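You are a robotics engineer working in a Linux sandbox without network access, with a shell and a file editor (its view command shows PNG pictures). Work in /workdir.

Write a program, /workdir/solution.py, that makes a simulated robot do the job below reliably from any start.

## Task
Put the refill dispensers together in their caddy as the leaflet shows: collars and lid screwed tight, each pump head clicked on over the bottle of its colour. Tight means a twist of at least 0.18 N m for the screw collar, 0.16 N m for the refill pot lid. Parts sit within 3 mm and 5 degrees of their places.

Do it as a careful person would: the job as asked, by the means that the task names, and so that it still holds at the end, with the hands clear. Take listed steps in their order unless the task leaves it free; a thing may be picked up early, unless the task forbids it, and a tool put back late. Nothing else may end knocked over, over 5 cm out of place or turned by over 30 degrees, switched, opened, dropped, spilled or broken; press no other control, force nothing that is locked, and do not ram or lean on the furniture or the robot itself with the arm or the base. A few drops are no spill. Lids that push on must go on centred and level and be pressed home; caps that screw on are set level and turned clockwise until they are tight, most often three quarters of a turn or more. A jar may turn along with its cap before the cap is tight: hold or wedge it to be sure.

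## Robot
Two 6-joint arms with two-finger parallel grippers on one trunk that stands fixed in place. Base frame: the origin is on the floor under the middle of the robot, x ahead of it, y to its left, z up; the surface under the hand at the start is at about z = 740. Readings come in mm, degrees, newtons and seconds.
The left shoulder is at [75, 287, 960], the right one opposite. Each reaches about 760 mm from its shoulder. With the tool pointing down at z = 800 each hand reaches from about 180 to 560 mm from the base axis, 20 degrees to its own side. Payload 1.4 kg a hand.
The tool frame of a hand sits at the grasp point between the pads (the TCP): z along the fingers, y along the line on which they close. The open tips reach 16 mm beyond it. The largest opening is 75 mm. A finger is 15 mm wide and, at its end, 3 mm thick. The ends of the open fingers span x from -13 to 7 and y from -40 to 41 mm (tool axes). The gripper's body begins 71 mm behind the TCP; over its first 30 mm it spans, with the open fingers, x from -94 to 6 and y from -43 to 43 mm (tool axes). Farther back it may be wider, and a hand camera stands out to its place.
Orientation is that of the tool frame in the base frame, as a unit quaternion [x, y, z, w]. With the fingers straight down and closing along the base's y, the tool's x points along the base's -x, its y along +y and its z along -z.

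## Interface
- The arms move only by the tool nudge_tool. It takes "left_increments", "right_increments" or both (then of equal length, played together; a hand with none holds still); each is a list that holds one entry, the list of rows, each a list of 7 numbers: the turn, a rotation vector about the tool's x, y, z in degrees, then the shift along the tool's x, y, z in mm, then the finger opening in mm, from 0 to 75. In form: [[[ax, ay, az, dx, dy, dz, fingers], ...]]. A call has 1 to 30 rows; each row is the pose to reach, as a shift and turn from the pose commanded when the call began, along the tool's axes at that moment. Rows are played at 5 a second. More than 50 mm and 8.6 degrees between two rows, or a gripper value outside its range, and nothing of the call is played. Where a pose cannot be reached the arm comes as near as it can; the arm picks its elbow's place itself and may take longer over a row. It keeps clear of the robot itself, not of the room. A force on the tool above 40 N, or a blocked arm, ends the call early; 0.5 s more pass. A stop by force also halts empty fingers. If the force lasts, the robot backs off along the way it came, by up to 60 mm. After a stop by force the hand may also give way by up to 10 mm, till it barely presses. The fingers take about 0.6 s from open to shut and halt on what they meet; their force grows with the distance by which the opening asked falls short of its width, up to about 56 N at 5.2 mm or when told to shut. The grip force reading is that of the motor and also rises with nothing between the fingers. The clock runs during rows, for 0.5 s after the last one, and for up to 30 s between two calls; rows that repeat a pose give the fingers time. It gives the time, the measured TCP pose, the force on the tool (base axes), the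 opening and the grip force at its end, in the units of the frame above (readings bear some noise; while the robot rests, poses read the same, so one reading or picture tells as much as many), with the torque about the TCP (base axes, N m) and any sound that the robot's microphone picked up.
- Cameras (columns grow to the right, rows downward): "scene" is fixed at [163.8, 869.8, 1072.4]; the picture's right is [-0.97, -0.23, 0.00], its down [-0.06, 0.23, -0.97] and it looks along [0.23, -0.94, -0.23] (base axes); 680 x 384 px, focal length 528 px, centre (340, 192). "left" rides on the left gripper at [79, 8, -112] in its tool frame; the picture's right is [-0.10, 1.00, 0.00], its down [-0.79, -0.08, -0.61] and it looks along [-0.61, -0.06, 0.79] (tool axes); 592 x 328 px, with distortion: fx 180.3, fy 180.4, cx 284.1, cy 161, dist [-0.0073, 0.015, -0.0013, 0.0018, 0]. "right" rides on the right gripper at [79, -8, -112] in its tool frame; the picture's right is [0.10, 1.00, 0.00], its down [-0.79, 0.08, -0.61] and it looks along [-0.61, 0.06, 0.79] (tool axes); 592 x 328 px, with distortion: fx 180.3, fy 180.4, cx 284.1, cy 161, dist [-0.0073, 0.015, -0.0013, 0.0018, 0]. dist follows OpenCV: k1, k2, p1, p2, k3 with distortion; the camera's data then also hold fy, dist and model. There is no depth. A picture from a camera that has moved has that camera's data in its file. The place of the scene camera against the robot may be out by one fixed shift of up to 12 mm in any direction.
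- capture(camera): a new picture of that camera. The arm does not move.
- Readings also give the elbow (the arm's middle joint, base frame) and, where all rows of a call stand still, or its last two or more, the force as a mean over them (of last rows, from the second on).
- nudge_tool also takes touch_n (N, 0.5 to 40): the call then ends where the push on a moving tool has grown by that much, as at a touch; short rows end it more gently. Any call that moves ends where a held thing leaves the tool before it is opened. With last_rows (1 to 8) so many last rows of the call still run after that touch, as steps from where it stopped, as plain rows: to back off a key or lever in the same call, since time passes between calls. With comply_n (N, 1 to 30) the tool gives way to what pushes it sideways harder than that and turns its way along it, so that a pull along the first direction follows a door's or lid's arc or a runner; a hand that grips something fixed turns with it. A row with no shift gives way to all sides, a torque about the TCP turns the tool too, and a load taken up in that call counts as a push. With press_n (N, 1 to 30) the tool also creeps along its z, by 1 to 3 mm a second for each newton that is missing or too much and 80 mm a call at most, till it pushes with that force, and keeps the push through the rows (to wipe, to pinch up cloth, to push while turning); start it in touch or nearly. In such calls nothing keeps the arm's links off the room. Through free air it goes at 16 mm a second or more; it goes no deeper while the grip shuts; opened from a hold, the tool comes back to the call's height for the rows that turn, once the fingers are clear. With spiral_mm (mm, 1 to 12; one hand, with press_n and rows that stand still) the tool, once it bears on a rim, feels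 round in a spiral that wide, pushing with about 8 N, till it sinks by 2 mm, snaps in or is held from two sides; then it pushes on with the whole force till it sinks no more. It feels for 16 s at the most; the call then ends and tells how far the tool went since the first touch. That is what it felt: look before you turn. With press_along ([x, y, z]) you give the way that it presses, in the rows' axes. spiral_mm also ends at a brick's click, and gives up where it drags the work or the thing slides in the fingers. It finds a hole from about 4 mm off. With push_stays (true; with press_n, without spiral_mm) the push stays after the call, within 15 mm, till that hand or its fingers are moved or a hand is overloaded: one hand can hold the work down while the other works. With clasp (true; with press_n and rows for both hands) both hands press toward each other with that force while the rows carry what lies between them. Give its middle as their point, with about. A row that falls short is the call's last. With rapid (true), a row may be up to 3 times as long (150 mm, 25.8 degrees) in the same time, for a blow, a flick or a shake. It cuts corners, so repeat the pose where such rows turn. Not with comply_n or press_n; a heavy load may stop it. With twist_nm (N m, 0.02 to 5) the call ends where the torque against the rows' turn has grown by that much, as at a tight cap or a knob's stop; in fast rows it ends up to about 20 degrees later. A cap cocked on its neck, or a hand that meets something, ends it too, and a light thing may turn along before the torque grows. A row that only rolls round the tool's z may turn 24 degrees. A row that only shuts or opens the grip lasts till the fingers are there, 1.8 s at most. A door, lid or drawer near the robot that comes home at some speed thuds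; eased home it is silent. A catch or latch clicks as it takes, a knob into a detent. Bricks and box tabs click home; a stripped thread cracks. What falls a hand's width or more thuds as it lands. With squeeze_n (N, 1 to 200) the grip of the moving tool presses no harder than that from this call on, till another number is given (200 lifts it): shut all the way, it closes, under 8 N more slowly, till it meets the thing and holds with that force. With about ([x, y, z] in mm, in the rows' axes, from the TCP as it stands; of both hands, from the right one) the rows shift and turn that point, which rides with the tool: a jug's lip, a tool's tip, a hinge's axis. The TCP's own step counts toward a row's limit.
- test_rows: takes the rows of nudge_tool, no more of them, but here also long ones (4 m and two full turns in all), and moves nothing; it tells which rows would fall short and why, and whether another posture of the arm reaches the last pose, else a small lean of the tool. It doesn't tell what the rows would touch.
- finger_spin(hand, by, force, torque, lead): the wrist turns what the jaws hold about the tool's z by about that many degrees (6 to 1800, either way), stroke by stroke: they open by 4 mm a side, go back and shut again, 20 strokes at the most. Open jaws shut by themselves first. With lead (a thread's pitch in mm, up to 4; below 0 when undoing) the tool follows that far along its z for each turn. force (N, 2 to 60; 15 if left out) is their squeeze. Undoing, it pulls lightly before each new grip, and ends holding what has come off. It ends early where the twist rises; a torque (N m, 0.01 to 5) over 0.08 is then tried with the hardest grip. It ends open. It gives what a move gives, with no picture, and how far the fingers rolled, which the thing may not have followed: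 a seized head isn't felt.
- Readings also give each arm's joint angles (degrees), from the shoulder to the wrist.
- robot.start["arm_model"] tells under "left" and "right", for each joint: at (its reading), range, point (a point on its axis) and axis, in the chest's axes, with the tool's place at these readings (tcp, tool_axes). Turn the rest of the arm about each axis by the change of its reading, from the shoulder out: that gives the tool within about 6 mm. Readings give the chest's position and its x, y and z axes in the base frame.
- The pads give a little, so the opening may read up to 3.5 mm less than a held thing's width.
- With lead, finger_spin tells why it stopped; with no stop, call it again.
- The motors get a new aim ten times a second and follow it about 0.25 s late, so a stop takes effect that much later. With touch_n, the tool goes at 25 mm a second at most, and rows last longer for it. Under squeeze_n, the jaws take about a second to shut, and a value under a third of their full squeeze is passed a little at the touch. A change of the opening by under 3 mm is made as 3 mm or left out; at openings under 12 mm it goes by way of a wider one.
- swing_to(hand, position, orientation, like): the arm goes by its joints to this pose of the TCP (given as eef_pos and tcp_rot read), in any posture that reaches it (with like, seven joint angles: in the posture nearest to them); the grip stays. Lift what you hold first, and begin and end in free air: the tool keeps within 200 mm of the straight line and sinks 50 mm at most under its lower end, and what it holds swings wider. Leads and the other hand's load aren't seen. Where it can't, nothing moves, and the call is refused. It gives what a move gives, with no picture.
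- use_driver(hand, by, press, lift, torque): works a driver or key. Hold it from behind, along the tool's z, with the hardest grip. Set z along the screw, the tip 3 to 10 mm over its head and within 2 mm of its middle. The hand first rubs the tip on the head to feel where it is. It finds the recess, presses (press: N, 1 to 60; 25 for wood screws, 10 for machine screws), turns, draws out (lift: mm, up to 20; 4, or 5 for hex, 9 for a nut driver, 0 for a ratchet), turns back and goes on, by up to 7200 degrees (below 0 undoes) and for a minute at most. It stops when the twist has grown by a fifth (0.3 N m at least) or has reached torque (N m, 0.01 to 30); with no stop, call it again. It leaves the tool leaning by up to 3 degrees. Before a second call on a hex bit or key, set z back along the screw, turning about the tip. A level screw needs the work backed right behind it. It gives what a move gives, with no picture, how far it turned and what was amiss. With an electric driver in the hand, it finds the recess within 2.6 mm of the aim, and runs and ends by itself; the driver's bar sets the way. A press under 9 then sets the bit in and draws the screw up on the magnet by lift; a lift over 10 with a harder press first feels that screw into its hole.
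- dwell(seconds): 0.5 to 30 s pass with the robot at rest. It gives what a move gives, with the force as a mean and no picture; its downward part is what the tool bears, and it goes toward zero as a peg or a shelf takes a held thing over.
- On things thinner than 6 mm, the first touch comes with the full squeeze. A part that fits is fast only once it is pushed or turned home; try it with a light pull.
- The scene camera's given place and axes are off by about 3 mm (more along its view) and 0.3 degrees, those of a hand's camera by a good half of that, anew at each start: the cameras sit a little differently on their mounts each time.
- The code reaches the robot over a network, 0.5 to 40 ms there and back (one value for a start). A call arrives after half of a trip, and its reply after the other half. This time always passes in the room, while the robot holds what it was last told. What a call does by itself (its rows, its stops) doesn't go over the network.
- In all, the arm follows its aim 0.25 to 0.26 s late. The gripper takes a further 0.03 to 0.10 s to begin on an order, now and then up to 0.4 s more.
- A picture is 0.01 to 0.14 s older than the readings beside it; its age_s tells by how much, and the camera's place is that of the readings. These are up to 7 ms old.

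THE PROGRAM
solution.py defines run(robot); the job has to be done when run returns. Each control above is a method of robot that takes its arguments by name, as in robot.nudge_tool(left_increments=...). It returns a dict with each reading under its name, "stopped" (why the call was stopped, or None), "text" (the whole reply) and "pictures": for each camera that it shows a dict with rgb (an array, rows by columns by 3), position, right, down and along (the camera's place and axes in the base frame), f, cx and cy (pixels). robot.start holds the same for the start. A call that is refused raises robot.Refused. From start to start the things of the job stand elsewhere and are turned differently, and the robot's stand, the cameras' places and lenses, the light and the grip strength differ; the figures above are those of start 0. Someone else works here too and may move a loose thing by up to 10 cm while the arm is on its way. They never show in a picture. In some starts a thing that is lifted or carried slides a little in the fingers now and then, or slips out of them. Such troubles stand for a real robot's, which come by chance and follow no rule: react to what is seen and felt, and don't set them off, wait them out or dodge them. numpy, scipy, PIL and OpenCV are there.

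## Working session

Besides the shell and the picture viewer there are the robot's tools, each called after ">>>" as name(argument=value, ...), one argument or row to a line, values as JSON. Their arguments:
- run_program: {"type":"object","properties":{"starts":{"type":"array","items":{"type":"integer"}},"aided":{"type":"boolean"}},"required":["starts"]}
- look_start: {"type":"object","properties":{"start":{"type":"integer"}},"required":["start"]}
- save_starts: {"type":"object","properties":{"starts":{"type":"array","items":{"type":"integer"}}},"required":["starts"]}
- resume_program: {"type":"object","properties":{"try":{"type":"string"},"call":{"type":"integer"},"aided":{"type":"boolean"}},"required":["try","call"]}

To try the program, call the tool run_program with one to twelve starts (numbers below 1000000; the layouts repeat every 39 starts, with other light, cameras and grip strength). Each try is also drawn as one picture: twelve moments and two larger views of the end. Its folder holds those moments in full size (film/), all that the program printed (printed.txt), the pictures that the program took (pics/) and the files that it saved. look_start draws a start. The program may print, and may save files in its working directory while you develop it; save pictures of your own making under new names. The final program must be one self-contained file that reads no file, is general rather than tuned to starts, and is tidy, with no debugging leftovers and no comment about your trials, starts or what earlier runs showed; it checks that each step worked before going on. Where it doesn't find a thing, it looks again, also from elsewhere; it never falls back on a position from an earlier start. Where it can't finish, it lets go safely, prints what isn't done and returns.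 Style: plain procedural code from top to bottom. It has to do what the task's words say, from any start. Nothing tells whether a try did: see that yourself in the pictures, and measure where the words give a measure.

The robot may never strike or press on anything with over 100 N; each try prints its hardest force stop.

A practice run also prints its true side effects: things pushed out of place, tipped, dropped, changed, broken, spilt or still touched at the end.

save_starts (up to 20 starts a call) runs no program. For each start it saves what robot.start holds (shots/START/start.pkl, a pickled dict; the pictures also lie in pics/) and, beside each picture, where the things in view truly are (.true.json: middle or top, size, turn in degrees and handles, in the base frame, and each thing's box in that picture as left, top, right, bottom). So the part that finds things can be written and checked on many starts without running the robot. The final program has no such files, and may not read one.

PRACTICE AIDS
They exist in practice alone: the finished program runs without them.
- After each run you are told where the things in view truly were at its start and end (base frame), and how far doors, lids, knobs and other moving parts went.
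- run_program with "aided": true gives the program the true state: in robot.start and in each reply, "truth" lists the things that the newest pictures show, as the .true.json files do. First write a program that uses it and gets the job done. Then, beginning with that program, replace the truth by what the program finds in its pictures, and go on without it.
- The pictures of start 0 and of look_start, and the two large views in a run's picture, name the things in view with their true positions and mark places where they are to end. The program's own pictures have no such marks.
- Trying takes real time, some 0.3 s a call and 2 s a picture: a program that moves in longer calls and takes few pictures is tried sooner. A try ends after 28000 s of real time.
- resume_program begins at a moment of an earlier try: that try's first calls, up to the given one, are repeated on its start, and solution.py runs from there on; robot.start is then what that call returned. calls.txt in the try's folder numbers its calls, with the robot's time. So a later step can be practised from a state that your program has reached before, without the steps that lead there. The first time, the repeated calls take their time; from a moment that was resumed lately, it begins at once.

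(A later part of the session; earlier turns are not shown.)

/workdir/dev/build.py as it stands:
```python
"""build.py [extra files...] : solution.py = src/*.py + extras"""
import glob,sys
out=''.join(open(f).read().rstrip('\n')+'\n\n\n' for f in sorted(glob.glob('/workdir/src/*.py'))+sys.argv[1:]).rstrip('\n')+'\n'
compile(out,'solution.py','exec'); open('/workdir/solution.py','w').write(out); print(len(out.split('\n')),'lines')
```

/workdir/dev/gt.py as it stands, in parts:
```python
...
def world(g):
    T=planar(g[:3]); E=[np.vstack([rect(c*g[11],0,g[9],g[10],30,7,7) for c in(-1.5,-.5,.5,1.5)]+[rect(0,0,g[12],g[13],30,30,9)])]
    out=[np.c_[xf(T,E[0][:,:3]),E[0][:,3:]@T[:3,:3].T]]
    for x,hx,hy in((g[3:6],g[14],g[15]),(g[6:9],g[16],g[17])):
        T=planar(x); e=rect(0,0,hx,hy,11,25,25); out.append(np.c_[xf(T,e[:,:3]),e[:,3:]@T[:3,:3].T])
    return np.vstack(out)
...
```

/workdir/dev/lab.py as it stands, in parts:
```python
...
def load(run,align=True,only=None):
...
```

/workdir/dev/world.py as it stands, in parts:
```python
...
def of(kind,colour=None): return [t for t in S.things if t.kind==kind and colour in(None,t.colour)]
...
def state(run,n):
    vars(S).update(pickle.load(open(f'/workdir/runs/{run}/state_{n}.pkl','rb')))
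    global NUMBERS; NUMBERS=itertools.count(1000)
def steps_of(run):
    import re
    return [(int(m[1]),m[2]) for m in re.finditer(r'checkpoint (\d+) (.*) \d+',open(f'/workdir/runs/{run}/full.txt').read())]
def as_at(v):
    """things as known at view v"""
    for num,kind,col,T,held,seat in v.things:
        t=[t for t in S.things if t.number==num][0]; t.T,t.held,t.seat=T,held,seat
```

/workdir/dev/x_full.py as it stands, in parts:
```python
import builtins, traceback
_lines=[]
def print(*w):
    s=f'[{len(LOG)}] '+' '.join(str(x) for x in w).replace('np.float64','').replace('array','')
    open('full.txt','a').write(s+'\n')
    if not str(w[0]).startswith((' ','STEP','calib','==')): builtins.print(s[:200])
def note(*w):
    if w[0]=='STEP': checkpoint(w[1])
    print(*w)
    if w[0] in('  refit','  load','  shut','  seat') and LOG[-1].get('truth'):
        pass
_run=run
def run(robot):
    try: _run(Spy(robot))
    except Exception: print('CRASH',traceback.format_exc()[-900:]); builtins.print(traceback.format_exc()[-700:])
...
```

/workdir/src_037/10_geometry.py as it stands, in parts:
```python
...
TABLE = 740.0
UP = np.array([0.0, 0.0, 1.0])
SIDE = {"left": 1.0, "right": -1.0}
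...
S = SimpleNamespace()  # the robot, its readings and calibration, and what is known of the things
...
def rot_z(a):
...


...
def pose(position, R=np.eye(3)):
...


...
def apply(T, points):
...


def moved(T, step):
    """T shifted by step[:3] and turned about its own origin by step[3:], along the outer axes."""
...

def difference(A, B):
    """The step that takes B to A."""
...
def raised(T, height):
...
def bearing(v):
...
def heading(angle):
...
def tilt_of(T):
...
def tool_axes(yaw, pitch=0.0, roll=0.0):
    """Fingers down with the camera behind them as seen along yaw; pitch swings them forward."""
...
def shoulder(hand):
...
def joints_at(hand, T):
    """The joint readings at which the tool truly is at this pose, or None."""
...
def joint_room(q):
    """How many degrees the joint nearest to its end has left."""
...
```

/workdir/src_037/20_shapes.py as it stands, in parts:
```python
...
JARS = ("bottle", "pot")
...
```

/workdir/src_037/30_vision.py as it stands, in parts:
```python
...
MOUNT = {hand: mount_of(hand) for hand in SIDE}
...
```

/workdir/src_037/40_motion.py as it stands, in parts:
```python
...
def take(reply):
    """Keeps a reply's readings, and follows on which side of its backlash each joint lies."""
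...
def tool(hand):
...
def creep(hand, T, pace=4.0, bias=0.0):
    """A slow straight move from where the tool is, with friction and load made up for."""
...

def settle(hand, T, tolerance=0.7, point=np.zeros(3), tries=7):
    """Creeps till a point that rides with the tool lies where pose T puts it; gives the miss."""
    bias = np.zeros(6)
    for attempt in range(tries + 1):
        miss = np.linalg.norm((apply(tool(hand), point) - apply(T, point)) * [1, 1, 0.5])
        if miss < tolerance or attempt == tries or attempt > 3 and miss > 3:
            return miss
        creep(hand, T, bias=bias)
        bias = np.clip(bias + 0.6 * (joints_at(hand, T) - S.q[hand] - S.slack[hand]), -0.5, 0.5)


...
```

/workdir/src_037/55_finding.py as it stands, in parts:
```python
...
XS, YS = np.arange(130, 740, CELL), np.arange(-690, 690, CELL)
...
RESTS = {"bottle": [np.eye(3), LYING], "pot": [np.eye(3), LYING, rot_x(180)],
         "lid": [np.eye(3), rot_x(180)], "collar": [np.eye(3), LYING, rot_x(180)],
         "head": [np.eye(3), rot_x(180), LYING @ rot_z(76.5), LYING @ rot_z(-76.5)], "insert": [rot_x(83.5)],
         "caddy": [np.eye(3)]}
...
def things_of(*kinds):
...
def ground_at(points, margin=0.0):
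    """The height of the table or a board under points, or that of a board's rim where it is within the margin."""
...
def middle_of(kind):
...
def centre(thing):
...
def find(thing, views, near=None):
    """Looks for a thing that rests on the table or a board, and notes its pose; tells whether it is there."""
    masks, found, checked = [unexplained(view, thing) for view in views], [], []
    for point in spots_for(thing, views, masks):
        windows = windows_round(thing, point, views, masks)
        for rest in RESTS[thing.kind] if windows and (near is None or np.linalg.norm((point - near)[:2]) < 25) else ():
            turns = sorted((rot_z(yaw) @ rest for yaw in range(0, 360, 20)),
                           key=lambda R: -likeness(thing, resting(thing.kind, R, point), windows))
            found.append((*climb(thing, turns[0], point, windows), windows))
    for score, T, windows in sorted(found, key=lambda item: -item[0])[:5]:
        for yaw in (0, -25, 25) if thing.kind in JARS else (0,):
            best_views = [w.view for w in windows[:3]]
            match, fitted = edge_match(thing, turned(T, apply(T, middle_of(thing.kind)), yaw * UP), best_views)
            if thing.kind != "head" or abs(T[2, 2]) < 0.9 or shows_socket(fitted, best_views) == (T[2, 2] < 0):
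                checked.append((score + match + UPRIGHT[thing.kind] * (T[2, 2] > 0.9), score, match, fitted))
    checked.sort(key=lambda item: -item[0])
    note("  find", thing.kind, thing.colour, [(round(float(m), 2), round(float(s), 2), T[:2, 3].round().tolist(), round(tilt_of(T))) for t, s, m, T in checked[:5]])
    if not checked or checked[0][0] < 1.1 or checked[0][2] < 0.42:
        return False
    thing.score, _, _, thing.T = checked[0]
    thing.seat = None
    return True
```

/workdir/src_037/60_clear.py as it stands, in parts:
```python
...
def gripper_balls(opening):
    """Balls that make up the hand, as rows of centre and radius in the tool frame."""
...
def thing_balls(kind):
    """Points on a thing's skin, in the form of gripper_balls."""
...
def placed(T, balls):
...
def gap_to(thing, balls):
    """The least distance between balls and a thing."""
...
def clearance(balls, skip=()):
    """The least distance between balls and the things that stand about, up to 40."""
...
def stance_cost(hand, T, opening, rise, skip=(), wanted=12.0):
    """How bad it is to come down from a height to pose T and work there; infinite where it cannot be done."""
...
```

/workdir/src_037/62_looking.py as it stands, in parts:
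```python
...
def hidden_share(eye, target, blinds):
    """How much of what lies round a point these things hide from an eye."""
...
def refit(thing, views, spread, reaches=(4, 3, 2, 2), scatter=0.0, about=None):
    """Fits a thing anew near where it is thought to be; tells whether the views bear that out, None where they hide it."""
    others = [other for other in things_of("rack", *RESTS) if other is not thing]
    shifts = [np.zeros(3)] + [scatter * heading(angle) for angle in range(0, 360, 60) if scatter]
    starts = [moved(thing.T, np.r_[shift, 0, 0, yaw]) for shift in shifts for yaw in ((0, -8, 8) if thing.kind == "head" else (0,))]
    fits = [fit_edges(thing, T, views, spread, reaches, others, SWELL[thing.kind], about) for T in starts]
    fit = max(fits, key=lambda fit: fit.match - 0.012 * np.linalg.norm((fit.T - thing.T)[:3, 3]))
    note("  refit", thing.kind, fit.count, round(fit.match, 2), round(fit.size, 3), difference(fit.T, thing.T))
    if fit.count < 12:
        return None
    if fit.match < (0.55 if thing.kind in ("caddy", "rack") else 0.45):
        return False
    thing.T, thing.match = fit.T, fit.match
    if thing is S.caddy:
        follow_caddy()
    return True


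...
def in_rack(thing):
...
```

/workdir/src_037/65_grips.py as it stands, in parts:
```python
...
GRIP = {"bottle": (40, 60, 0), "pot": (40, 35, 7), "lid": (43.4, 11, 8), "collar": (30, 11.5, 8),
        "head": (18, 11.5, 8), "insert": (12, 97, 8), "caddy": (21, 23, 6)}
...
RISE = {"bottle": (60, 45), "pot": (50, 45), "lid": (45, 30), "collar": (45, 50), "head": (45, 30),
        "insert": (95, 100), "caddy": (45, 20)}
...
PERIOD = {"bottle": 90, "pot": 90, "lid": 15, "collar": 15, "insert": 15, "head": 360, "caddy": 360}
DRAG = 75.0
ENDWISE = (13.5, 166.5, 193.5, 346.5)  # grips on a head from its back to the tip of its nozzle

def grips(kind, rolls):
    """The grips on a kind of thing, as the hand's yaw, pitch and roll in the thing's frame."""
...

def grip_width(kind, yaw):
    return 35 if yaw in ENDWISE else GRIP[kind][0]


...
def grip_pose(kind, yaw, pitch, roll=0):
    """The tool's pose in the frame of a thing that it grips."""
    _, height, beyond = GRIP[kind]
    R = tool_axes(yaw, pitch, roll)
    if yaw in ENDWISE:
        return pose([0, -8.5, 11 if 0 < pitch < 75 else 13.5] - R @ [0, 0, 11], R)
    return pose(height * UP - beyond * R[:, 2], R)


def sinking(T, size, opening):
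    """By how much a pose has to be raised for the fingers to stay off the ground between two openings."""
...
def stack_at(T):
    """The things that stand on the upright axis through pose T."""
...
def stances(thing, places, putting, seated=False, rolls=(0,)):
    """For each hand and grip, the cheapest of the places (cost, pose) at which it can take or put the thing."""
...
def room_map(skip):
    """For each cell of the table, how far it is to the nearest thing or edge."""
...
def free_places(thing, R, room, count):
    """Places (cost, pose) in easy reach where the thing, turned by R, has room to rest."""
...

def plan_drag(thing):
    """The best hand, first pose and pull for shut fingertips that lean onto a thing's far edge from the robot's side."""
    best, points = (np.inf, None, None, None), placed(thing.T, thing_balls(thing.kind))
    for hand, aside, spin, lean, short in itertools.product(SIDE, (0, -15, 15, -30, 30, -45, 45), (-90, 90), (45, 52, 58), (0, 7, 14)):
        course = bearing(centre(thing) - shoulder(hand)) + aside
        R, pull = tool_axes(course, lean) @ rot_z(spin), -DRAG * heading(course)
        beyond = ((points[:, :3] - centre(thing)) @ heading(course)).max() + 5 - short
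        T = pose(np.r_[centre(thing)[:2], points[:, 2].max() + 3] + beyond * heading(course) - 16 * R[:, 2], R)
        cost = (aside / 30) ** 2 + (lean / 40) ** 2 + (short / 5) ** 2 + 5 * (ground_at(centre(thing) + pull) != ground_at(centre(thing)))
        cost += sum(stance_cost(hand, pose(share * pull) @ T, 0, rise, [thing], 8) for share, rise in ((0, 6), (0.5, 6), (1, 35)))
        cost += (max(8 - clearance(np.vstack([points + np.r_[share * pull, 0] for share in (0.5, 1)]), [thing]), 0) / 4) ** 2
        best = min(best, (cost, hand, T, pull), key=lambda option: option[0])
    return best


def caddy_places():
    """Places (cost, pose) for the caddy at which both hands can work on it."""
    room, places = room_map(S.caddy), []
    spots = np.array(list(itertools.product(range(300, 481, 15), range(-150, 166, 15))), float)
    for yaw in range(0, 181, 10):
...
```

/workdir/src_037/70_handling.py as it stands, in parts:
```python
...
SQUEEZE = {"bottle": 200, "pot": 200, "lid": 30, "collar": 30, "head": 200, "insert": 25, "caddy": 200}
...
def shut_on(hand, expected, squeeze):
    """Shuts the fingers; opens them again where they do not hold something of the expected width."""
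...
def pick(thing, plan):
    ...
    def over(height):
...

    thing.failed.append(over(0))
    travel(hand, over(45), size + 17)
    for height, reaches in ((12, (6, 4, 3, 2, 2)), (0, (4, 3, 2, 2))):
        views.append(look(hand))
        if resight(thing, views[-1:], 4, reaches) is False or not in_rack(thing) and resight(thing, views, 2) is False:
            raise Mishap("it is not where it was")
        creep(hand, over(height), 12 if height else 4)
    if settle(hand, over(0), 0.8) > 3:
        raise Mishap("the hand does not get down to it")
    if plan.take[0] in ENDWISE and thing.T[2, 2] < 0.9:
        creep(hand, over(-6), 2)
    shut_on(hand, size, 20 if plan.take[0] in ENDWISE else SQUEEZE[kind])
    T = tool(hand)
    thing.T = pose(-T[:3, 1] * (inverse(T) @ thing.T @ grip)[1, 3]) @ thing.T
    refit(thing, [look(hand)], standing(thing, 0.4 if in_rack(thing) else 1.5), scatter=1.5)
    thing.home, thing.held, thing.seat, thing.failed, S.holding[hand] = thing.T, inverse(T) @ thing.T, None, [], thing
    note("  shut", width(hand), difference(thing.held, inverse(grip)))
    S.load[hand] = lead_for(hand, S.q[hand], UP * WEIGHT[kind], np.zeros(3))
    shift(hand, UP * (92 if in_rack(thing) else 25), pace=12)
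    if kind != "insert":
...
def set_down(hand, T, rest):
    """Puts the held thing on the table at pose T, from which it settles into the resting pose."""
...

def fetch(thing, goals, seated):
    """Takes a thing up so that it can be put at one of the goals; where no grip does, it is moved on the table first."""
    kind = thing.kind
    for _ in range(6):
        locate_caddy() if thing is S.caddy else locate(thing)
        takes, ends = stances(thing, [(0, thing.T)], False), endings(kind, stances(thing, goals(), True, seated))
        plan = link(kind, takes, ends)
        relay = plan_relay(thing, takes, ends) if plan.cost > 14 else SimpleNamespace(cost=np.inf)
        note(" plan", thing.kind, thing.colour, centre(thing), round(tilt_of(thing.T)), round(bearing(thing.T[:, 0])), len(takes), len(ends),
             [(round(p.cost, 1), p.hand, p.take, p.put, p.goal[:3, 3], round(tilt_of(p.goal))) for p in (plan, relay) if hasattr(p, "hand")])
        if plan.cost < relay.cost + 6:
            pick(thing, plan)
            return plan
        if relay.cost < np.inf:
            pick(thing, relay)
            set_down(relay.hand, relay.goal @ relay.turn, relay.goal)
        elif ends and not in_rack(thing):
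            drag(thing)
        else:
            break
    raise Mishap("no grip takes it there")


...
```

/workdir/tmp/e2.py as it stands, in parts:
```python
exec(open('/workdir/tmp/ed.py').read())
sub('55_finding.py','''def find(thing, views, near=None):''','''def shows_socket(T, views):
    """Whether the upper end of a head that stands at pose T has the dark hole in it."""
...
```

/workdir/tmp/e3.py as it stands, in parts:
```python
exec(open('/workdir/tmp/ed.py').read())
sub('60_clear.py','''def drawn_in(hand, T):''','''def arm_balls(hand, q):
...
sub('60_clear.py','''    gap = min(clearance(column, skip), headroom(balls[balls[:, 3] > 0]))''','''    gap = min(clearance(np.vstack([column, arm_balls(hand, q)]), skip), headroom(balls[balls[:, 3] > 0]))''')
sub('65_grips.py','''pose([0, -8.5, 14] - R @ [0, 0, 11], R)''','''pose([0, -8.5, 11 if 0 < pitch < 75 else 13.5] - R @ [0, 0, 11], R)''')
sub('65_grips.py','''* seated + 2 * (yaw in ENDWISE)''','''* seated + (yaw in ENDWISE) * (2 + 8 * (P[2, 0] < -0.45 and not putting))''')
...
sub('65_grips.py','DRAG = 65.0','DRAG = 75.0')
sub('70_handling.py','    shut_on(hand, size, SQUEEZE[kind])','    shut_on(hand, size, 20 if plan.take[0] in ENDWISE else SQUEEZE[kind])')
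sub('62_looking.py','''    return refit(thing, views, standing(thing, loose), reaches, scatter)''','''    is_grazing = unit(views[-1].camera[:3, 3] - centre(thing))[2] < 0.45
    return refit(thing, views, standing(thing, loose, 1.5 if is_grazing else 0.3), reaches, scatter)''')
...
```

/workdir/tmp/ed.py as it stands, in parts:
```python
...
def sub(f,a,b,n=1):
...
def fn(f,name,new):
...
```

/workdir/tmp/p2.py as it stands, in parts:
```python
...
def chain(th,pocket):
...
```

View /workdir/tmp/a.png

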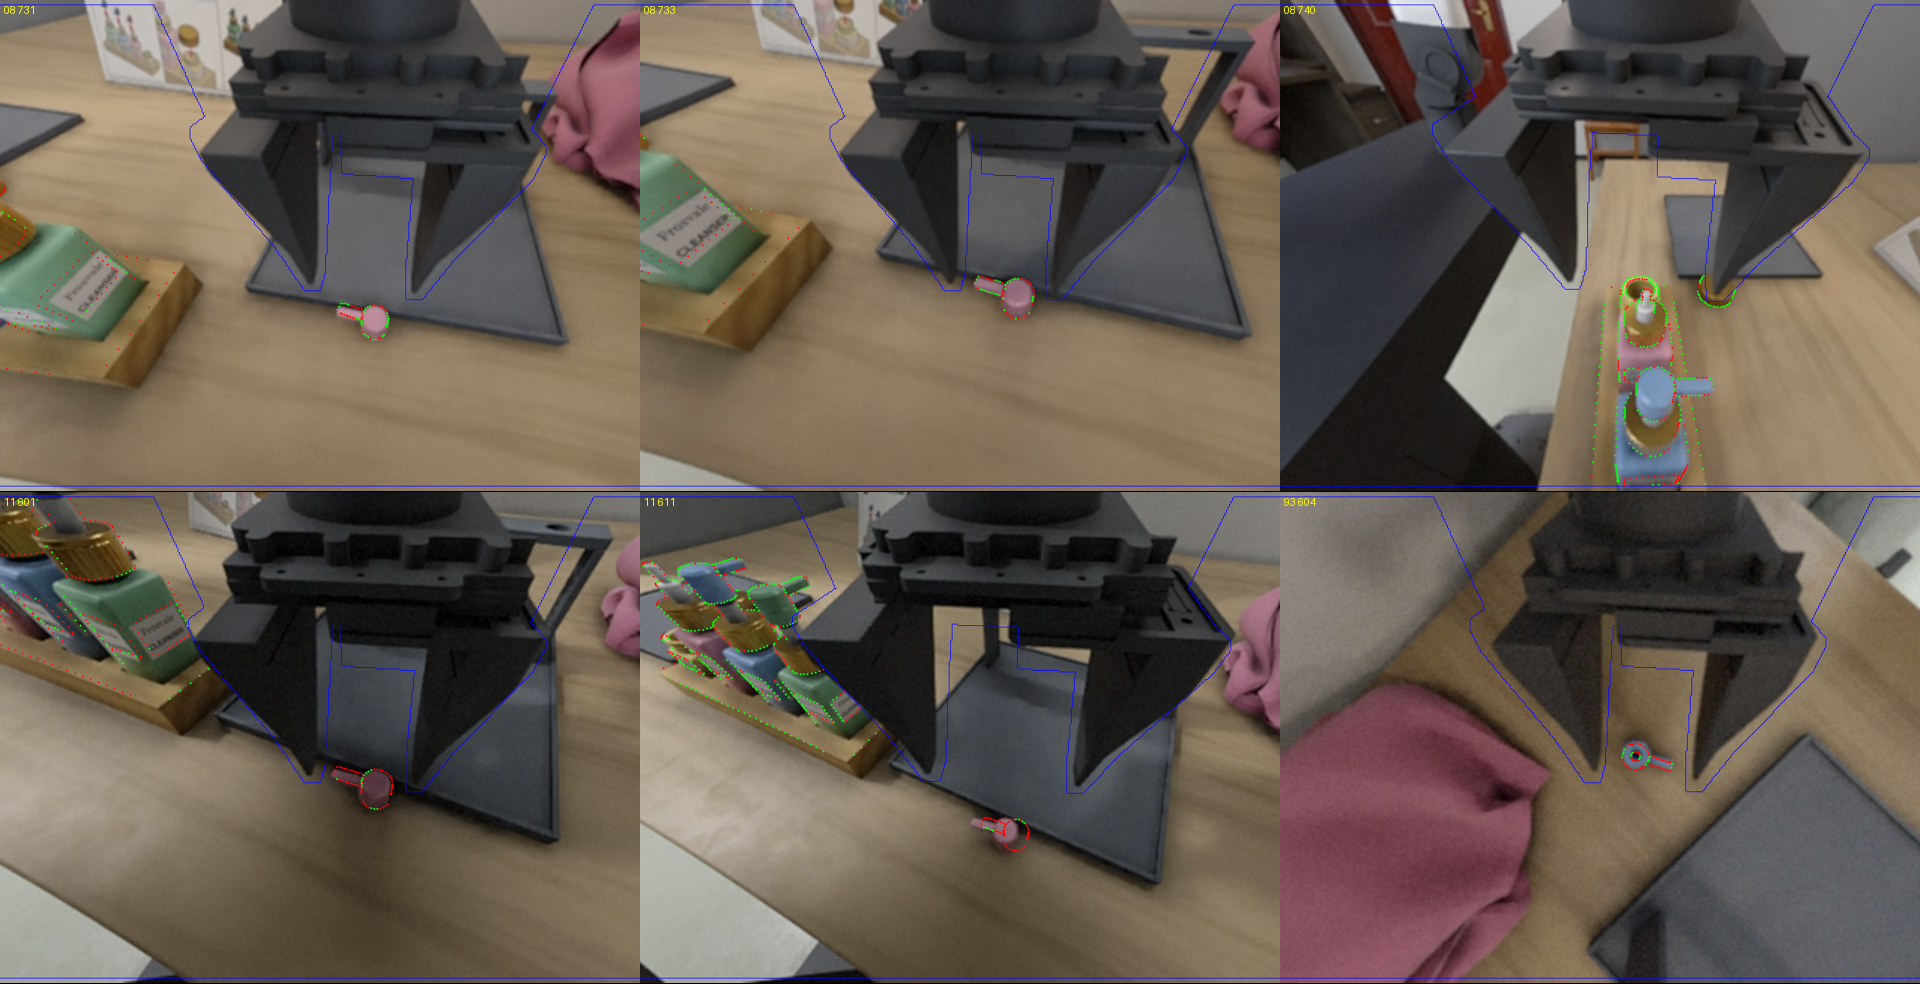

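```bash
cd /workdir; export OMP_NUM_THREADS=1 OPENBLAS_NUM_THREADS=1; cat > tmp/st.py <<'E'
"""per step: trials, strokes, final twist"""
import sys,re,glob
for f in sorted(glob.glob(f'/workdir/runs/{sys.argv[1]}_*/full.txt')):
    steps=re.split(r'\[\d+\] STEP ',open(f).read())[1:]; out=[]
    for s in steps[2:-1]:
        name=s.split('\n')[0]; k=[w for w in('bottle into','pot into','insert','collar','head','lid') if w in name][0][0]
        o=f"{k}{s.count(' hover ')}"+'r'*(s.count(' plan ')-1)
        if k in'cl':
            t=re.findall(r'tighten \S+ (\S+)',s); st=re.findall(r' stroke (\d+)',s); o+=f"({st[-1] if st else ''},{t[-1][1:] if t else ''})"
        if k=='h':
            p=re.findall(r'press (\d+).*(True|False)',s); o+=f"({p[-1][0]}{p[-1][1][0]})" if p else ''
        out.append(o)
    print(f.split('/')[-2][9:],*out)
E
python3 tmp/st.py 037; python3 tmp/h2.py $(ls runs | grep ^037) | grep 'xx' | cut -c1-200
```

```text
104 p1 b1 b1 b1 i1 i1 i1 c1(732,.29) c1r(732,.31) c1(728,.29) h1(17T) h1(17T) h1rr(13T) l1(531,.29)
108 p1 b1 b1 b2 i1 i1 i1 c1(730,.35) c1(732,.34) c6(733,.29) h1(21T) h1r(17T) h1rr(17T) l1(531,.46)
11 p1 b1 b1 b1 i1 i1 i1 c1(734,.32) c1(733,.3) c1(733,.29) h1(17T) h1(17T) h1rr(17T) l1(540,.47)
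12 p1 b1 b1 b2 i1 i1 i1 c1(733,.3) c1(734,.33) c2(733,.3) h2(17T) h2(17T) h1(17T) l1(529,.29)
13 p1 b1 b1 b1 i1 i1 i1 c1(737,.32) c1(736,.29) c1(733,.33) h1(17T) h1(17T) h1(17T) l1(535,.32)
18 p1rrr b1 b1 b8r i1 i1 i1 c1(731,.31) c1(734,.3) c2(731,.29) h1(17T) h1(17T) h1(17T) l4(534,.29)
45 p3 b1 b1 b1 i1 i1 i1 c1(733,.33) c1(732,.32) c1(733,.34) h1r(17T) h2r(17T) h1(17T) l1r(530,.34)
62 p1 b1 b1 b1 i1 i1 i1 c1(735,.33) c2(732,.36) c1(732,.29) h1(17T) h1rr(17T) h1(17T) l1(531,.38)
67 p3 b1 b1 b2 i1 i1 i1 c1(734,.33) c1(736,.32) c1(735,.29) h1(17T) h1r(17T) h1r(17T) l1(533,.29)
72 p1 b1 b1 b1 i1 i1 i1 c1(740,.29) c1(733,.35) c2(734,.35) h1r(17T) h1(17T) h1(17T) l2(4,.46)
93 p1 b1 b1 b1 i1 i1 i1 c1(728,.29) c1(731,.31) c1(731,.31) h1(17T) h1rrrrr(17T) h1(17T) l1(534,.47)
94 p1 b1 b1 b1 i1 i1 i1 c1(734,.3) c1(734,.34) c2(733,.31) h1(17T) h1(17T) h1rr(17T) l1r(535,.29)
tart108 215 bottle l err [-0.8 -0.6  0.6] yaw -0.9 tilt 0 p 30 J6 -41 hover [ 0.3 -0.3] t(-3.1,-2.4,20.7) w(-3.3,-2.0,20.7) w(-3.5,-1.9,20.7) xx
start12 210 bottle l err [-1.1 -0.3  1. ] yaw 0.9 tilt 1 p 15 J6 -54 hover [-0. -0.] t(-2.1,-3.5,20.6) w(-2.1,-3.4,20.2) w(-2.1,-3.4,20.4) xx
start18 246 bottle l err [-2.6  0.1  2.9] yaw -0.8 tilt 0 p 22 J6 -52 hover [-0.3  0.1] t(-2.3,-2.5,18.8) w(-2.8,-2.4,18.8) w(-2.9,-2.4,18.8) xx
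start18 309 bottle l err [-2.4  1.   3.3] yaw -0.0 tilt 1 p 22 J6 -51 hover [ 0.3 -0.3] t(-1.6,-2.9,18.9) w(-2.3,-2.5,18.7) w(-2.8,-2.1,18.6) xx
start18 338 bottle l err [-2.1  1.2  3.4] yaw 0.2 tilt 1 p 22 J6 -51 hover [ 0.2 -0.1] t(-2.4,-3.0,18.7) w(-2.9,-2.6,18.6) w(-3.8,-2.3,18.5) xx
start45 103 pot l err [ 1.1 -0.4 -0.1] yaw 0.2 tilt 0 p 1 J6 38 hover [0.1 0.1] t(2.1,-0.3,21.2) w(2.3,0.1,21.3) w(2.6,0.3,21.4) xx
start45 115 pot l err [ 1.  -0.4  0.3] yaw -0.0 tilt 1 p 1 J6 38 hover [ 1.  -0.2] t(0.7,1.0,21.4) w(1.0,1.1,21.4) w(1.8,0.7,21.5) xx
start67 102 pot l err [ 0.3  0.2 -0.5] yaw 2.0 tilt 0 p 1 J6 32 hover [0.4 0.4] t(1.5,-0.2,21.9) w(1.2,0.0,22.0) w(2.3,0.4,21.9) xx
start67 112 pot l err [ 0.4  0.5 -1.2] yaw 1.1 tilt 1 p 1 J6 32 hover [ 0.1 -0.3] t(2.2,-1.1,22.1) w(2.3,-1.0,22.2) w(1.9,-0.0,22.3) xx
start67 216 bottle l err [-2.5 -0.6  2.6] yaw 0.5 tilt 0 p 22 J6 -46 hover [0.2 0.2] t(-2.5,-2.7,19.4) w(-3.0,-2.5,19.2) w(-3.4,-1.9,19.2) xx
```

```bash
cd /workdir; export OMP_NUM_THREADS=1 OPENBLAS_NUM_THREADS=1; python3 - <<'E'
import re,glob,collections,numpy as np
M=collections.defaultdict(list); F=collections.defaultdict(list)
for f in glob.glob('runs/037*/full.txt')+glob.glob('runs/029*/full.txt'):
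    pick=False
    for l in open(f):
        if ' plan ' in l: pick=True
        if ' shut ' in l and 'fingers' not in l: pick=False
        m=re.search(r'refit (\w+) (\d+) (\S+)',l)
        if m and int(m[2])>=12: M[m[1],'pick' if pick else 'other'].append(float(m[3]))
        m=re.search(r'load (\w+) (\d+) (\S+) (\S+)',l)
        if m: M[m[1],'load'].append(float(m[3])); M[m[1],'size'].append(abs(float(m[4])))
for k in sorted(M): print(k,len(M[k]),np.percentile(M[k],[0,1,3,10,50,90,99]).round(3 if k[1]=='size' else 2))
E
sed -n 120,179p src/30_vision.py
```

```text
('bottle', 'load') 219 [0.68 0.71 0.76 0.85 0.91 0.96 0.99]
('bottle', 'other') 743 [0.55 0.64 0.69 0.75 0.88 0.98 1.  ]
('bottle', 'pick') 295 [0.51 0.59 0.71 0.81 0.93 0.98 0.99]
('bottle', 'size') 219 [0.    0.    0.001 0.002 0.008 0.029 0.042]
('caddy', 'load') 42 [0.89 0.89 0.9  0.93 0.96 0.98 0.98]
('caddy', 'other') 1429 [0.37 0.47 0.54 0.71 0.84 0.97 1.  ]
('caddy', 'pick') 136 [0.29 0.45 0.73 0.8  0.94 0.97 1.  ]
('caddy', 'size') 42 [0.    0.    0.    0.    0.001 0.002 0.002]
('collar', 'load') 177 [0.56 0.63 0.65 0.73 0.93 1.   1.  ]
('collar', 'other') 104 [0.74 0.78 0.79 0.84 0.94 1.   1.  ]
('collar', 'pick') 259 [0.29 0.51 0.59 0.73 0.89 0.97 1.  ]
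('collar', 'size') 177 [0.    0.    0.001 0.003 0.012 0.025 0.042]
('head', 'load') 234 [0.   0.58 0.66 0.67 0.83 0.97 1.  ]
('head', 'other') 57 [0.67 0.69 0.73 0.78 0.88 0.97 0.98]
('head', 'pick') 427 [0.19 0.66 0.7  0.78 0.9  0.97 0.99]
('head', 'size') 234 [0.    0.    0.001 0.005 0.02  0.042 0.058]
('insert', 'load') 55 [0.59 0.61 0.63 0.69 0.85 0.94 0.97]
('insert', 'other') 111 [0.29 0.69 0.71 0.79 0.86 0.93 0.95]
('insert', 'pick') 165 [0.47 0.54 0.57 0.66 0.8  0.93 1.  ]
('insert', 'size') 55 [0.    0.    0.001 0.001 0.008 0.037 0.048]
('lid', 'load') 58 [0.71 0.73 0.74 0.82 0.92 0.97 1.  ]
('lid', 'other') 34 [0.77 0.77 0.77 0.8  0.9  0.94 0.96]
('lid', 'pick') 113 [0.19 0.59 0.66 0.74 0.85 0.93 0.97]
('lid', 'size') 58 [0.    0.    0.    0.    0.004 0.009 0.018]
('pot', 'load') 71 [0.84 0.86 0.88 0.89 0.94 0.98 0.99]
('pot', 'other') 130 [0.49 0.54 0.56 0.63 0.86 0.96 0.99]
('pot', 'pick') 100 [0.85 0.87 0.88 0.89 0.93 0.97 0.98]
('pot', 'size') 71 [0.    0.    0.    0.001 0.004 0.011 0.017]
('rack', 'other') 56 [0.69 0.69 0.72 0.88 0.95 0.98 0.99]
('rack', 'pick') 110 [0.63 0.64 0.7  0.84 0.95 0.99 1.  ]
    swell limits the share by which blur may make the thing look larger or smaller.
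    """
    prior, middle, size, freedoms = T, extent(thing.kind)[0], 0.0, np.eye(7)
    if about is not None:
        freedoms = block_diag(about[:3, :3], about[:3, :3], 1)
        freedoms[:3, 3:6] = np.radians(np.cross(about[:3, :3].T, (T - about)[:3, 3])).T
    stiffness = np.linalg.inv(freedoms @ np.diag(np.r_[spread, swell] ** 2) @ freedoms.T)
    for reach in reaches:
        slopes, misses, weights = [np.zeros((0, 7))], [np.zeros(0)], [np.zeros(0)]
        for view in views:
            points, pixels, normals = visible_edges(view, thing, T, others)
            if len(points):
                points = points + size * (points - middle)
                pixels = project(view.lens, view.camera, apply(T, points))
                offset, strength = nearest_edges(vivid(view) if thing.kind == "head" else view.image, pixels, normals, reach)
                nudged = [apply(moved(T, 0.01 * e), points) for e in np.eye(6)] + [apply(T, points + 0.01 * (points - middle))]
                slopes.append(100 * ((project(view.lens, view.camera, np.array(nudged)) - pixels) * normals).sum(2).T)
                misses.append(offset)
                weights.append(np.clip(strength / 22, 0, 1) ** 2)
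        A, miss, weight = np.vstack(slopes), np.concatenate(misses), np.concatenate(weights)
        step, pull = np.zeros(7), stiffness @ np.r_[difference(prior, T), -size]
        for scale in (reach / 2, reach / 3, reach / 5, reach / 5):
            w = weight / (1 + ((miss - A @ step) / scale) ** 2) / 0.5 ** 2
            information = A.T @ (A * w[:, None])
            step = np.linalg.solve(information + stiffness, A.T @ (w * miss) + pull)
        T, size = moved(T, step[:6]), size + step[6]
    agree = (np.abs(miss - A @ step) < 0.8) * np.sqrt(weight)
    return SimpleNamespace(T=T, size=size, information=information[:6, :6], count=len(miss),
                           match=agree.sum() / max(len(miss), 1))


def caddy_guesses(view):
    """Level poses at which the view shows something like the row of dark pockets, best first."""
    step = 2.5
    xs, ys = np.arange(130, 720, step), np.arange(-400, 480, step)
    image, valid = top_view(view, TABLE + CADDY_TOP, xs, ys)
    wooden = cv2.blur((image[..., 0] > 1.2 * image[..., 2]).astype(np.float32), (3, 3)) > 0.8
    light = cv2.GaussianBlur(np.log(image.mean(2) + 8), (0, 0), 1.0)
    slope = np.stack(np.gradient(light), -1)
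    slope *= (cv2.erode((valid & wooden).astype(np.uint8), np.ones((3, 3), np.uint8))
              / (np.linalg.norm(slope, axis=2) + 0.06))[..., None]
    rims = np.vstack([frame(POCKET_HALF, POCKET_HALF, 0, 2.5, cx) for cx in POCKETS])
    guesses = []
    for yaw in range(0, 180, 4):
        R = rot_z(yaw)
        cells = np.round(rims[:, :3] @ R.T / step).astype(int) + 48
        outward = rims[:, 9:12] @ R.T
        score = 0
        for axis in range(2):
            kernel = np.zeros((97, 97), np.float32)
            np.add.at(kernel, (cells[:, 0], cells[:, 1]), outward[:, axis] / len(rims))
            score = score + cv2.filter2D(slope[..., axis], -1, kernel, borderType=cv2.BORDER_CONSTANT)
        for _ in range(3):
            i, j = np.unravel_index(score.argmax(), score.shape)
            guesses.append((score[i, j], pose([xs[i], ys[j], TABLE], R)))
            score[max(i - 10, 0):i + 11, max(j - 10, 0):j + 11] = 0
    guesses.sort(key=lambda guess: -guess[0])
    return guesses[:6]
```

```bash
cd /workdir; export OMP_NUM_THREADS=1 OPENBLAS_NUM_THREADS=1; cat > tmp/e1.py <<'E'
exec(open('/workdir/tmp/ed.py').read())
sub('55_finding.py','for yaw in (0, -25, 25) if thing.kind in JARS else (0,):','for yaw in range(-45, 45, 15) if thing.kind in JARS else (0,):')
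sub('62_looking.py','''    starts = [moved(thing.T, np.r_[shift, 0, 0, yaw]) for shift in shifts for yaw in ((0, -8, 8) if thing.kind == "head" else (0,))]
''','''    yaws = (0, -8, 8) if thing.kind == "head" or thing.kind in JARS and thing.seat is None else (0,)
    starts = [moved(thing.T, np.r_[shift, 0, 0, yaw]) for shift in shifts for yaw in yaws]
''')
sub('62_looking.py','''key=lambda fit: fit.match - 0.012 * np.linalg.norm((fit.T - thing.T)[:3, 3]))''',
 '''key=lambda fit: fit.match - 0.012 * np.linalg.norm(difference(fit.T, thing.T) * [1, 1, 1, 0, 0, 0.5 * (thing.kind in JARS)]))''')
fn('40_motion.py','settle','''def settle(hand, T, tolerance=0.7, point=np.zeros(3), tries=7):
    """Creeps till a point that rides with the tool lies where pose T puts it, asking less with each try; gives the miss."""
    bias, before = np.zeros(6), 0.0
    for attempt in range(tries + 1):
        miss = np.linalg.norm((apply(tool(hand), point) - apply(T, point)) * [1, 1, 0.5])
        if miss < tolerance + 0.3 * max(attempt - 2, 0) or attempt == tries or attempt > 3 and min(miss, before) > 3:
            return miss
        creep(hand, T, bias=bias)
        bias, before = np.clip(bias + 0.6 * (joints_at(hand, T) - S.q[hand] - S.slack[hand]), -0.5, 0.5), miss
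''')
sub('70_handling.py','if settle(hand, over(0), 0.8) > 3:','if settle(hand, over(0), 1.0) > 3:')
sub('65_grips.py','DRAG = 75.0\nENDWISE = (13.5, 166.5, 193.5, 346.5)','ENDWISE = (0, 13.5, 166.5, 180, 193.5, 346.5)')
sub('65_grips.py','''def grip_width(kind, yaw):
    return 35 if yaw in ENDWISE else GRIP[kind][0]
''','''def is_endwise(kind, yaw):
    return kind == "head" and yaw in ENDWISE


def grip_width(kind, yaw):
    return 35 if is_endwise(kind, yaw) else GRIP[kind][0]
''')
sub('65_grips.py','''    if yaw in ENDWISE:
        return pose([0, -8.5, 11 if 0 < pitch < 75 else 13.5] - R @ [0, 0, 11], R)''','''    if is_endwise(kind, yaw):
        return pose([0, -8.5, 11 if 40 < pitch < 75 else 13.5] - R @ [0, 0, 7 if abs(pitch) < 40 else 11], R)''')
fn('65_grips.py','stances','''def stances(thing, places, putting, seated=False, rolls=(0,), ignored=()):
    """For each hand and grip, the cheapest of the places (cost, pose) at which it can take or put the thing."""
    kind, best = thing.kind, {}
    for extra, T in sorted(places, key=lambda place: place[0]):
        skip = [thing, *ignored] + (stack_at(T) if seated else []) + (things_of("rack") if kind == "insert" and T[2, 2] > 0.9 else [])
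        for grip in grips(kind, rolls):
            yaw, pitch, roll = grip
            P, size, endwise = T @ grip_pose(kind, *grip), grip_width(kind, yaw), is_endwise(kind, yaw)
            if P[2, 2] > -0.55 or abs(P[2, 1]) > 0.1 + abs(roll) / 57 or seated and endwise:
                continue
            base = extra + ((180 - tilt_of(P)) / 28) ** 2 + (roll / 12) ** 2
            base += 1.5 * np.cos(np.radians(yaw)) ** 2 * seated
            base += endwise * (2 + (yaw % 180 > 0) + 8 * (P[2, 0] < -0.45 and not putting))
            base += (kind == "head") * seated * (max(abs(pitch) - 15, 0) / 5) ** 2
            base += sum(5 * (np.abs(difference(P, failed)) < 15).all() for failed in thing.failed)
            hands = [hand for hand in SIDE if base < best.get((hand, grip), (np.inf,))[0] and joint_room(joints_at(hand, P)) > 3]
            opening, allowed = size + (10 if putting else 17), 9 if putting or endwise and T[2, 2] < 0.9 else 5.5
            sink = sinking(P, size, opening) if hands and P[2, 3] < TABLE + 45 else 0
            for hand in hands if sink < allowed else ():
                known = best.get((hand, grip), (np.inf,))[0]
                cost = base + (2.4 * sink / allowed) ** 2 + stance_cost(hand, raised(P, sink), opening, RISE[kind][putting], skip)
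                if cost < known and not putting and kind != "insert":
                    eye = (P @ MOUNT[hand])[:3, 3]
                    cost += sum(1.5 * hidden_share(eye + UP * z, apply(T, middle_of(kind)), things_of("rack")) for z in (0, 12, 45))
                if cost < known:
                    best[hand, grip] = cost, T
    return best


def in_the_way(thing):
    """The loose part that most hinders the grip that would else be best for a thing, or None."""
    loose = [other for other in things_of(*RESTS) if other not in (thing, S.caddy) and other.seat is None and not in_rack(other)]
    takes = stances(thing, [(0, thing.T)], False, ignored=loose)
    if not takes:
        return None
    grip = min(takes, key=lambda take: takes[take][0])[1]
    balls = placed(thing.T @ grip_pose(thing.kind, *grip), gripper_balls(round(grip_width(thing.kind, grip[0]) + 17)))
    return min((other for other in loose if gap_to(other, balls) < 12), key=lambda other: gap_to(other, balls), default=None)
''')
fn('65_grips.py','plan_drag','''def plan_drag(thing):
    """The best hand, first pose and pull for shut fingertips that lean onto a thing's far edge from the robot's side."""
    best, points = (np.inf, None, None, None), placed(thing.T, thing_balls(thing.kind))
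    for hand, aside, length in itertools.product(SIDE, (0, -15, 15, -30, 30, -45, 45), (25, 50, 75)):
        outward = (centre(thing) - shoulder(hand))[:2]
        course = bearing(outward) + aside
        pull = -length * heading(course)
        way = np.vstack([points + np.r_[share * pull, 0] for share in (0.5, 1)])
        base = (aside / 30) ** 2 + ((np.clip(np.linalg.norm(outward) - 420, 25, 75) - length) / 25) ** 2
        base += (max(8 - clearance(way, [thing]), 0) / 4) ** 2 + length * (ground_at(way[:, :3], 3).max() > ground_at(centre(thing)))
        for spin, lean, short in itertools.product((-90, 90), (45, 52, 58), (0, 7, 14)) if base < best[0] else ():
            R = tool_axes(course, lean) @ rot_z(spin)
            beyond = ((points[:, :3] - centre(thing)) @ heading(course)).max() + 5 - short
            T = pose(np.r_[centre(thing)[:2], points[:, 2].max() + 3] + beyond * heading(course) - 16 * R[:, 2], R)
            cost = base + (lean / 40) ** 2 + (short / 5) ** 2
            cost += sum(stance_cost(hand, pose(share * pull) @ T, 0, rise, [thing], 8) for share, rise in ((0, 6), (0.5, 6), (1, 35)))
            best = min(best, (cost, hand, T, pull), key=lambda option: option[0])
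    return best
''')
sub('70_handling.py','''    if plan.take[0] in ENDWISE and thing.T[2, 2] < 0.9:
        creep(hand, over(-6), 2)
    shut_on(hand, size, 20 if plan.take[0] in ENDWISE else SQUEEZE[kind])''','''    if is_endwise(kind, plan.take[0]) and thing.T[2, 2] < 0.9:
        creep(hand, over(-6), 2)
    shut_on(hand, size, 20 if is_endwise(kind, plan.take[0]) else SQUEEZE[kind])''')
sub('70_handling.py','''def fetch(thing, goals, seated):
    """Takes a thing up so that it can be put at one of the goals; where no grip does, it is moved on the table first."""
''','''def move_away(thing, hindered):
    """Stands a thing on a free spot far from the caddy and from the thing that it has hindered."""
    def places():
        room = room_map(thing)
        for other, distance in ((hindered, 170), (S.caddy, 190)):
            room = room * (np.hypot(XS[:, None] - other.T[0, 3], YS - other.T[1, 3]) > distance)
        return [place for yaw in range(0, 360, 45) for place in free_places(thing, rot_z(yaw) @ thing.T[:3, :3], room, 3)]

    plan = fetch(thing, places, False, False)
    set_down(plan.hand, plan.goal @ plan.turn, plan.goal)


def fetch(thing, goals, seated, may_clear=True):
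    """Takes a thing up so that it can be put at one of the goals; where no grip does, it or what hinders is moved first."""
''')
sub('70_handling.py','''        elif ends and not in_rack(thing):
''','''        elif may_clear and not takes and (other := in_the_way(thing)) is not None:
            move_away(other, thing)
        elif ends and not in_rack(thing):
''')
sub('80_job.py','range(6):\n        try:','range(8):\n        try:')
E
python3 tmp/e1.py; grep -n 'ENDWISE\|DRAG' src/*.py | cut -c1-140; cat > tmp/a.py <<'E'
exec(open('/workdir/dev/lab.py').read()); exec(open('/workdir/dev/world.py').read())
sys.argv=['x','y']; exec(open('/workdir/tmp/p2.py').read().split('\n',1)[1])
state('037_start18',83); th=of('pot')[0]; o=in_the_way(th); print(o.kind,o.colour)
for run,n,cap,col,pocket in (('037_start108',727,729,'pink',2),('037_start11',595,597,'pink',2),('037_start62',None,593,'blue',1),('037_start93',None,601,'blue',1),('037_start104',None,625,'pink',2),('037_start94',None,604,'pink',2),('037_start67',None,682,'pink',2),('037_start45',None,609,'blue',1)):
    D=pickle.load(open(f'/workdir/runs/{run}/log.pkl','rb')); n=max(k for k,_ in steps_of(run) if k<cap); state(run,n)
    c=[l for l in D['log'] if l['call']=='capture' and l['n']>cap][0]; as_at(SimpleNamespace(things=c['things'])); th=of('head',col)[0]; th.failed=[]; print(run); chain(th,pocket)
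E
python3 tmp/a.py | sed 's/np.float64//g'
```

```text
src/65_grips.py:11:ENDWISE = (0, 13.5, 166.5, 180, 193.5, 346.5)  # grips on a head from its back to the tip of its nozzle
src/65_grips.py:16:    yaws = {"caddy": (90, 270), "head": (65, 90, 115, 262, 270, 278) + ENDWISE}.get(kind, range(0, 360, PERIOD[kind]))
src/65_grips.py:22:    return kind == "head" and yaw in ENDWISE
bottle green
037_start108
   [ 336. -303.  749.] 0 0 - | - 0.5s
   drag 3.509582488095078 right [-21.76 -12.3   -0.  ] ((135.0), array([-22.37,  22.54, 157.41, -34.02,  55.26,  47.07]))
   [ 314. -315.  749.] 0 73 0.8 r take (262, (0.0), 0) put (262, (0.0), 0) [312.  -3.] t0 y90 | - 0.4s
037_start11
   [ 291. -218.  749.] 0 0 - | - 0.6s
   drag 7.61165584033391 left [-7.81 49.39 -0.  ] ((135.0), array([ 68.81,  49.02, 101.55, -20.21,  79.89, -99.49]))
   [ 283. -169.  749.] 0 11 - | 9.1 r take (180, (-15.0), 0) put (180, (-15.0), 0) [ 390. -375.] t0 y90 15.1s
   [ 390. -375.  749.] 0 74 0.9 r take (278, (15.0), 0) put (278, (15.0), 0) [315.  85.] t0 y90 | - 0.4s
037_start62
   [ 629. -278.  749.] 0 0 - | 16.1 r take (270, (30.0), 8) put (270, (30.0), 8) [ 420. -255.] t0 y90 30.5s
   [ 420. -255.  757.] 0 90 0.4 r take (278, (7.5), 0) put (278, (7.5), 0) [309. -43.] t0 y80 | - 0.6s
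037_start93
   [ 389. -448.  749.] 180 44 - | 35.4 r take (346.5, (142.5), 0) put (346.5, (135.0), 0) [ 292. -484.] t90 y120 20.1s
   [ 300. -480.  749.] 90 19 - | 16.3 r take (346.5, (52.5), 0) put (346.5, (45.0), 0) [ 360. -480.] t0 y0 13.3s
   [ 360. -480.  749.] 0 62 0.4 r take (278, (0.0), 0) put (278, (0.0), 0) [312. -15.] t1 y89 | - 0.4s
037_start104
   [ 517. -347.  749.] 90 3 - | 29.1 r take (193.5, (97.5), 0) put (193.5, (97.5), 0) [ 435. -246.] t90 y0 11.9s
   [ 435. -255.  757.] 90 25 - | 15.9 r take (193.5, (52.5), 0) put (193.5, (45.0), 0) [ 405. -375.] t0 y120 13.0s
   [ 405. -375.  749.] 0 78 0.8 r take (278, (7.5), 0) put (278, (7.5), 0) [313.  36.] t0 y90 | - 0.4s
037_start94
   [ 282. -187.  749.] 90 3 - | 25.4 r take (13.5, (-97.5), 0) put (13.5, (-97.5), 0) [ 390. -216.] t90 y0 15.3s
   [ 390. -225.  757.] 90 25 - | 16.2 r take (193.5, (52.5), 0) put (193.5, (45.0), 0) [ 405. -225.] t0 y150 17.1s
   [ 405. -225.  757.] 0 58 1.4 r take (278, (15.0), 0) put (278, (15.0), 0) [314.  95.] t0 y90 | - 0.4s
037_start67
   [ 567. -113.  749.] 0 0 - | - 0.4s
   drag 3.072953341089024 right [-73.91  12.73  -0.  ] ((135.0), array([ 30.9 ,  55.28,  89.19,   0.94, 120.21, -55.  ]))
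   [ 493. -101.  749.] 0 35 1.5 r take (262, (7.5), 0) put (262, (7.5), 0) [314.  57.] t0 y90 | - 0.6s
037_start45
   [ 612. -318.  749.] 0 2 - | 16.9 r take (13.5, (15.0), -8) put (13.5, (15.0), -8) [ 420. -345.] t0 y0 31.2s
   [ 420. -345.  757.] 0 83 0.6 r take (278, (0.0), 0) put (278, (0.0), 0) [312. -49.] t0 y89 | - 0.4s
```

```bash
cd /workdir; python3 dev/build.py dev/dbg.py dev/x_full.py
```

```text
2262 lines
```

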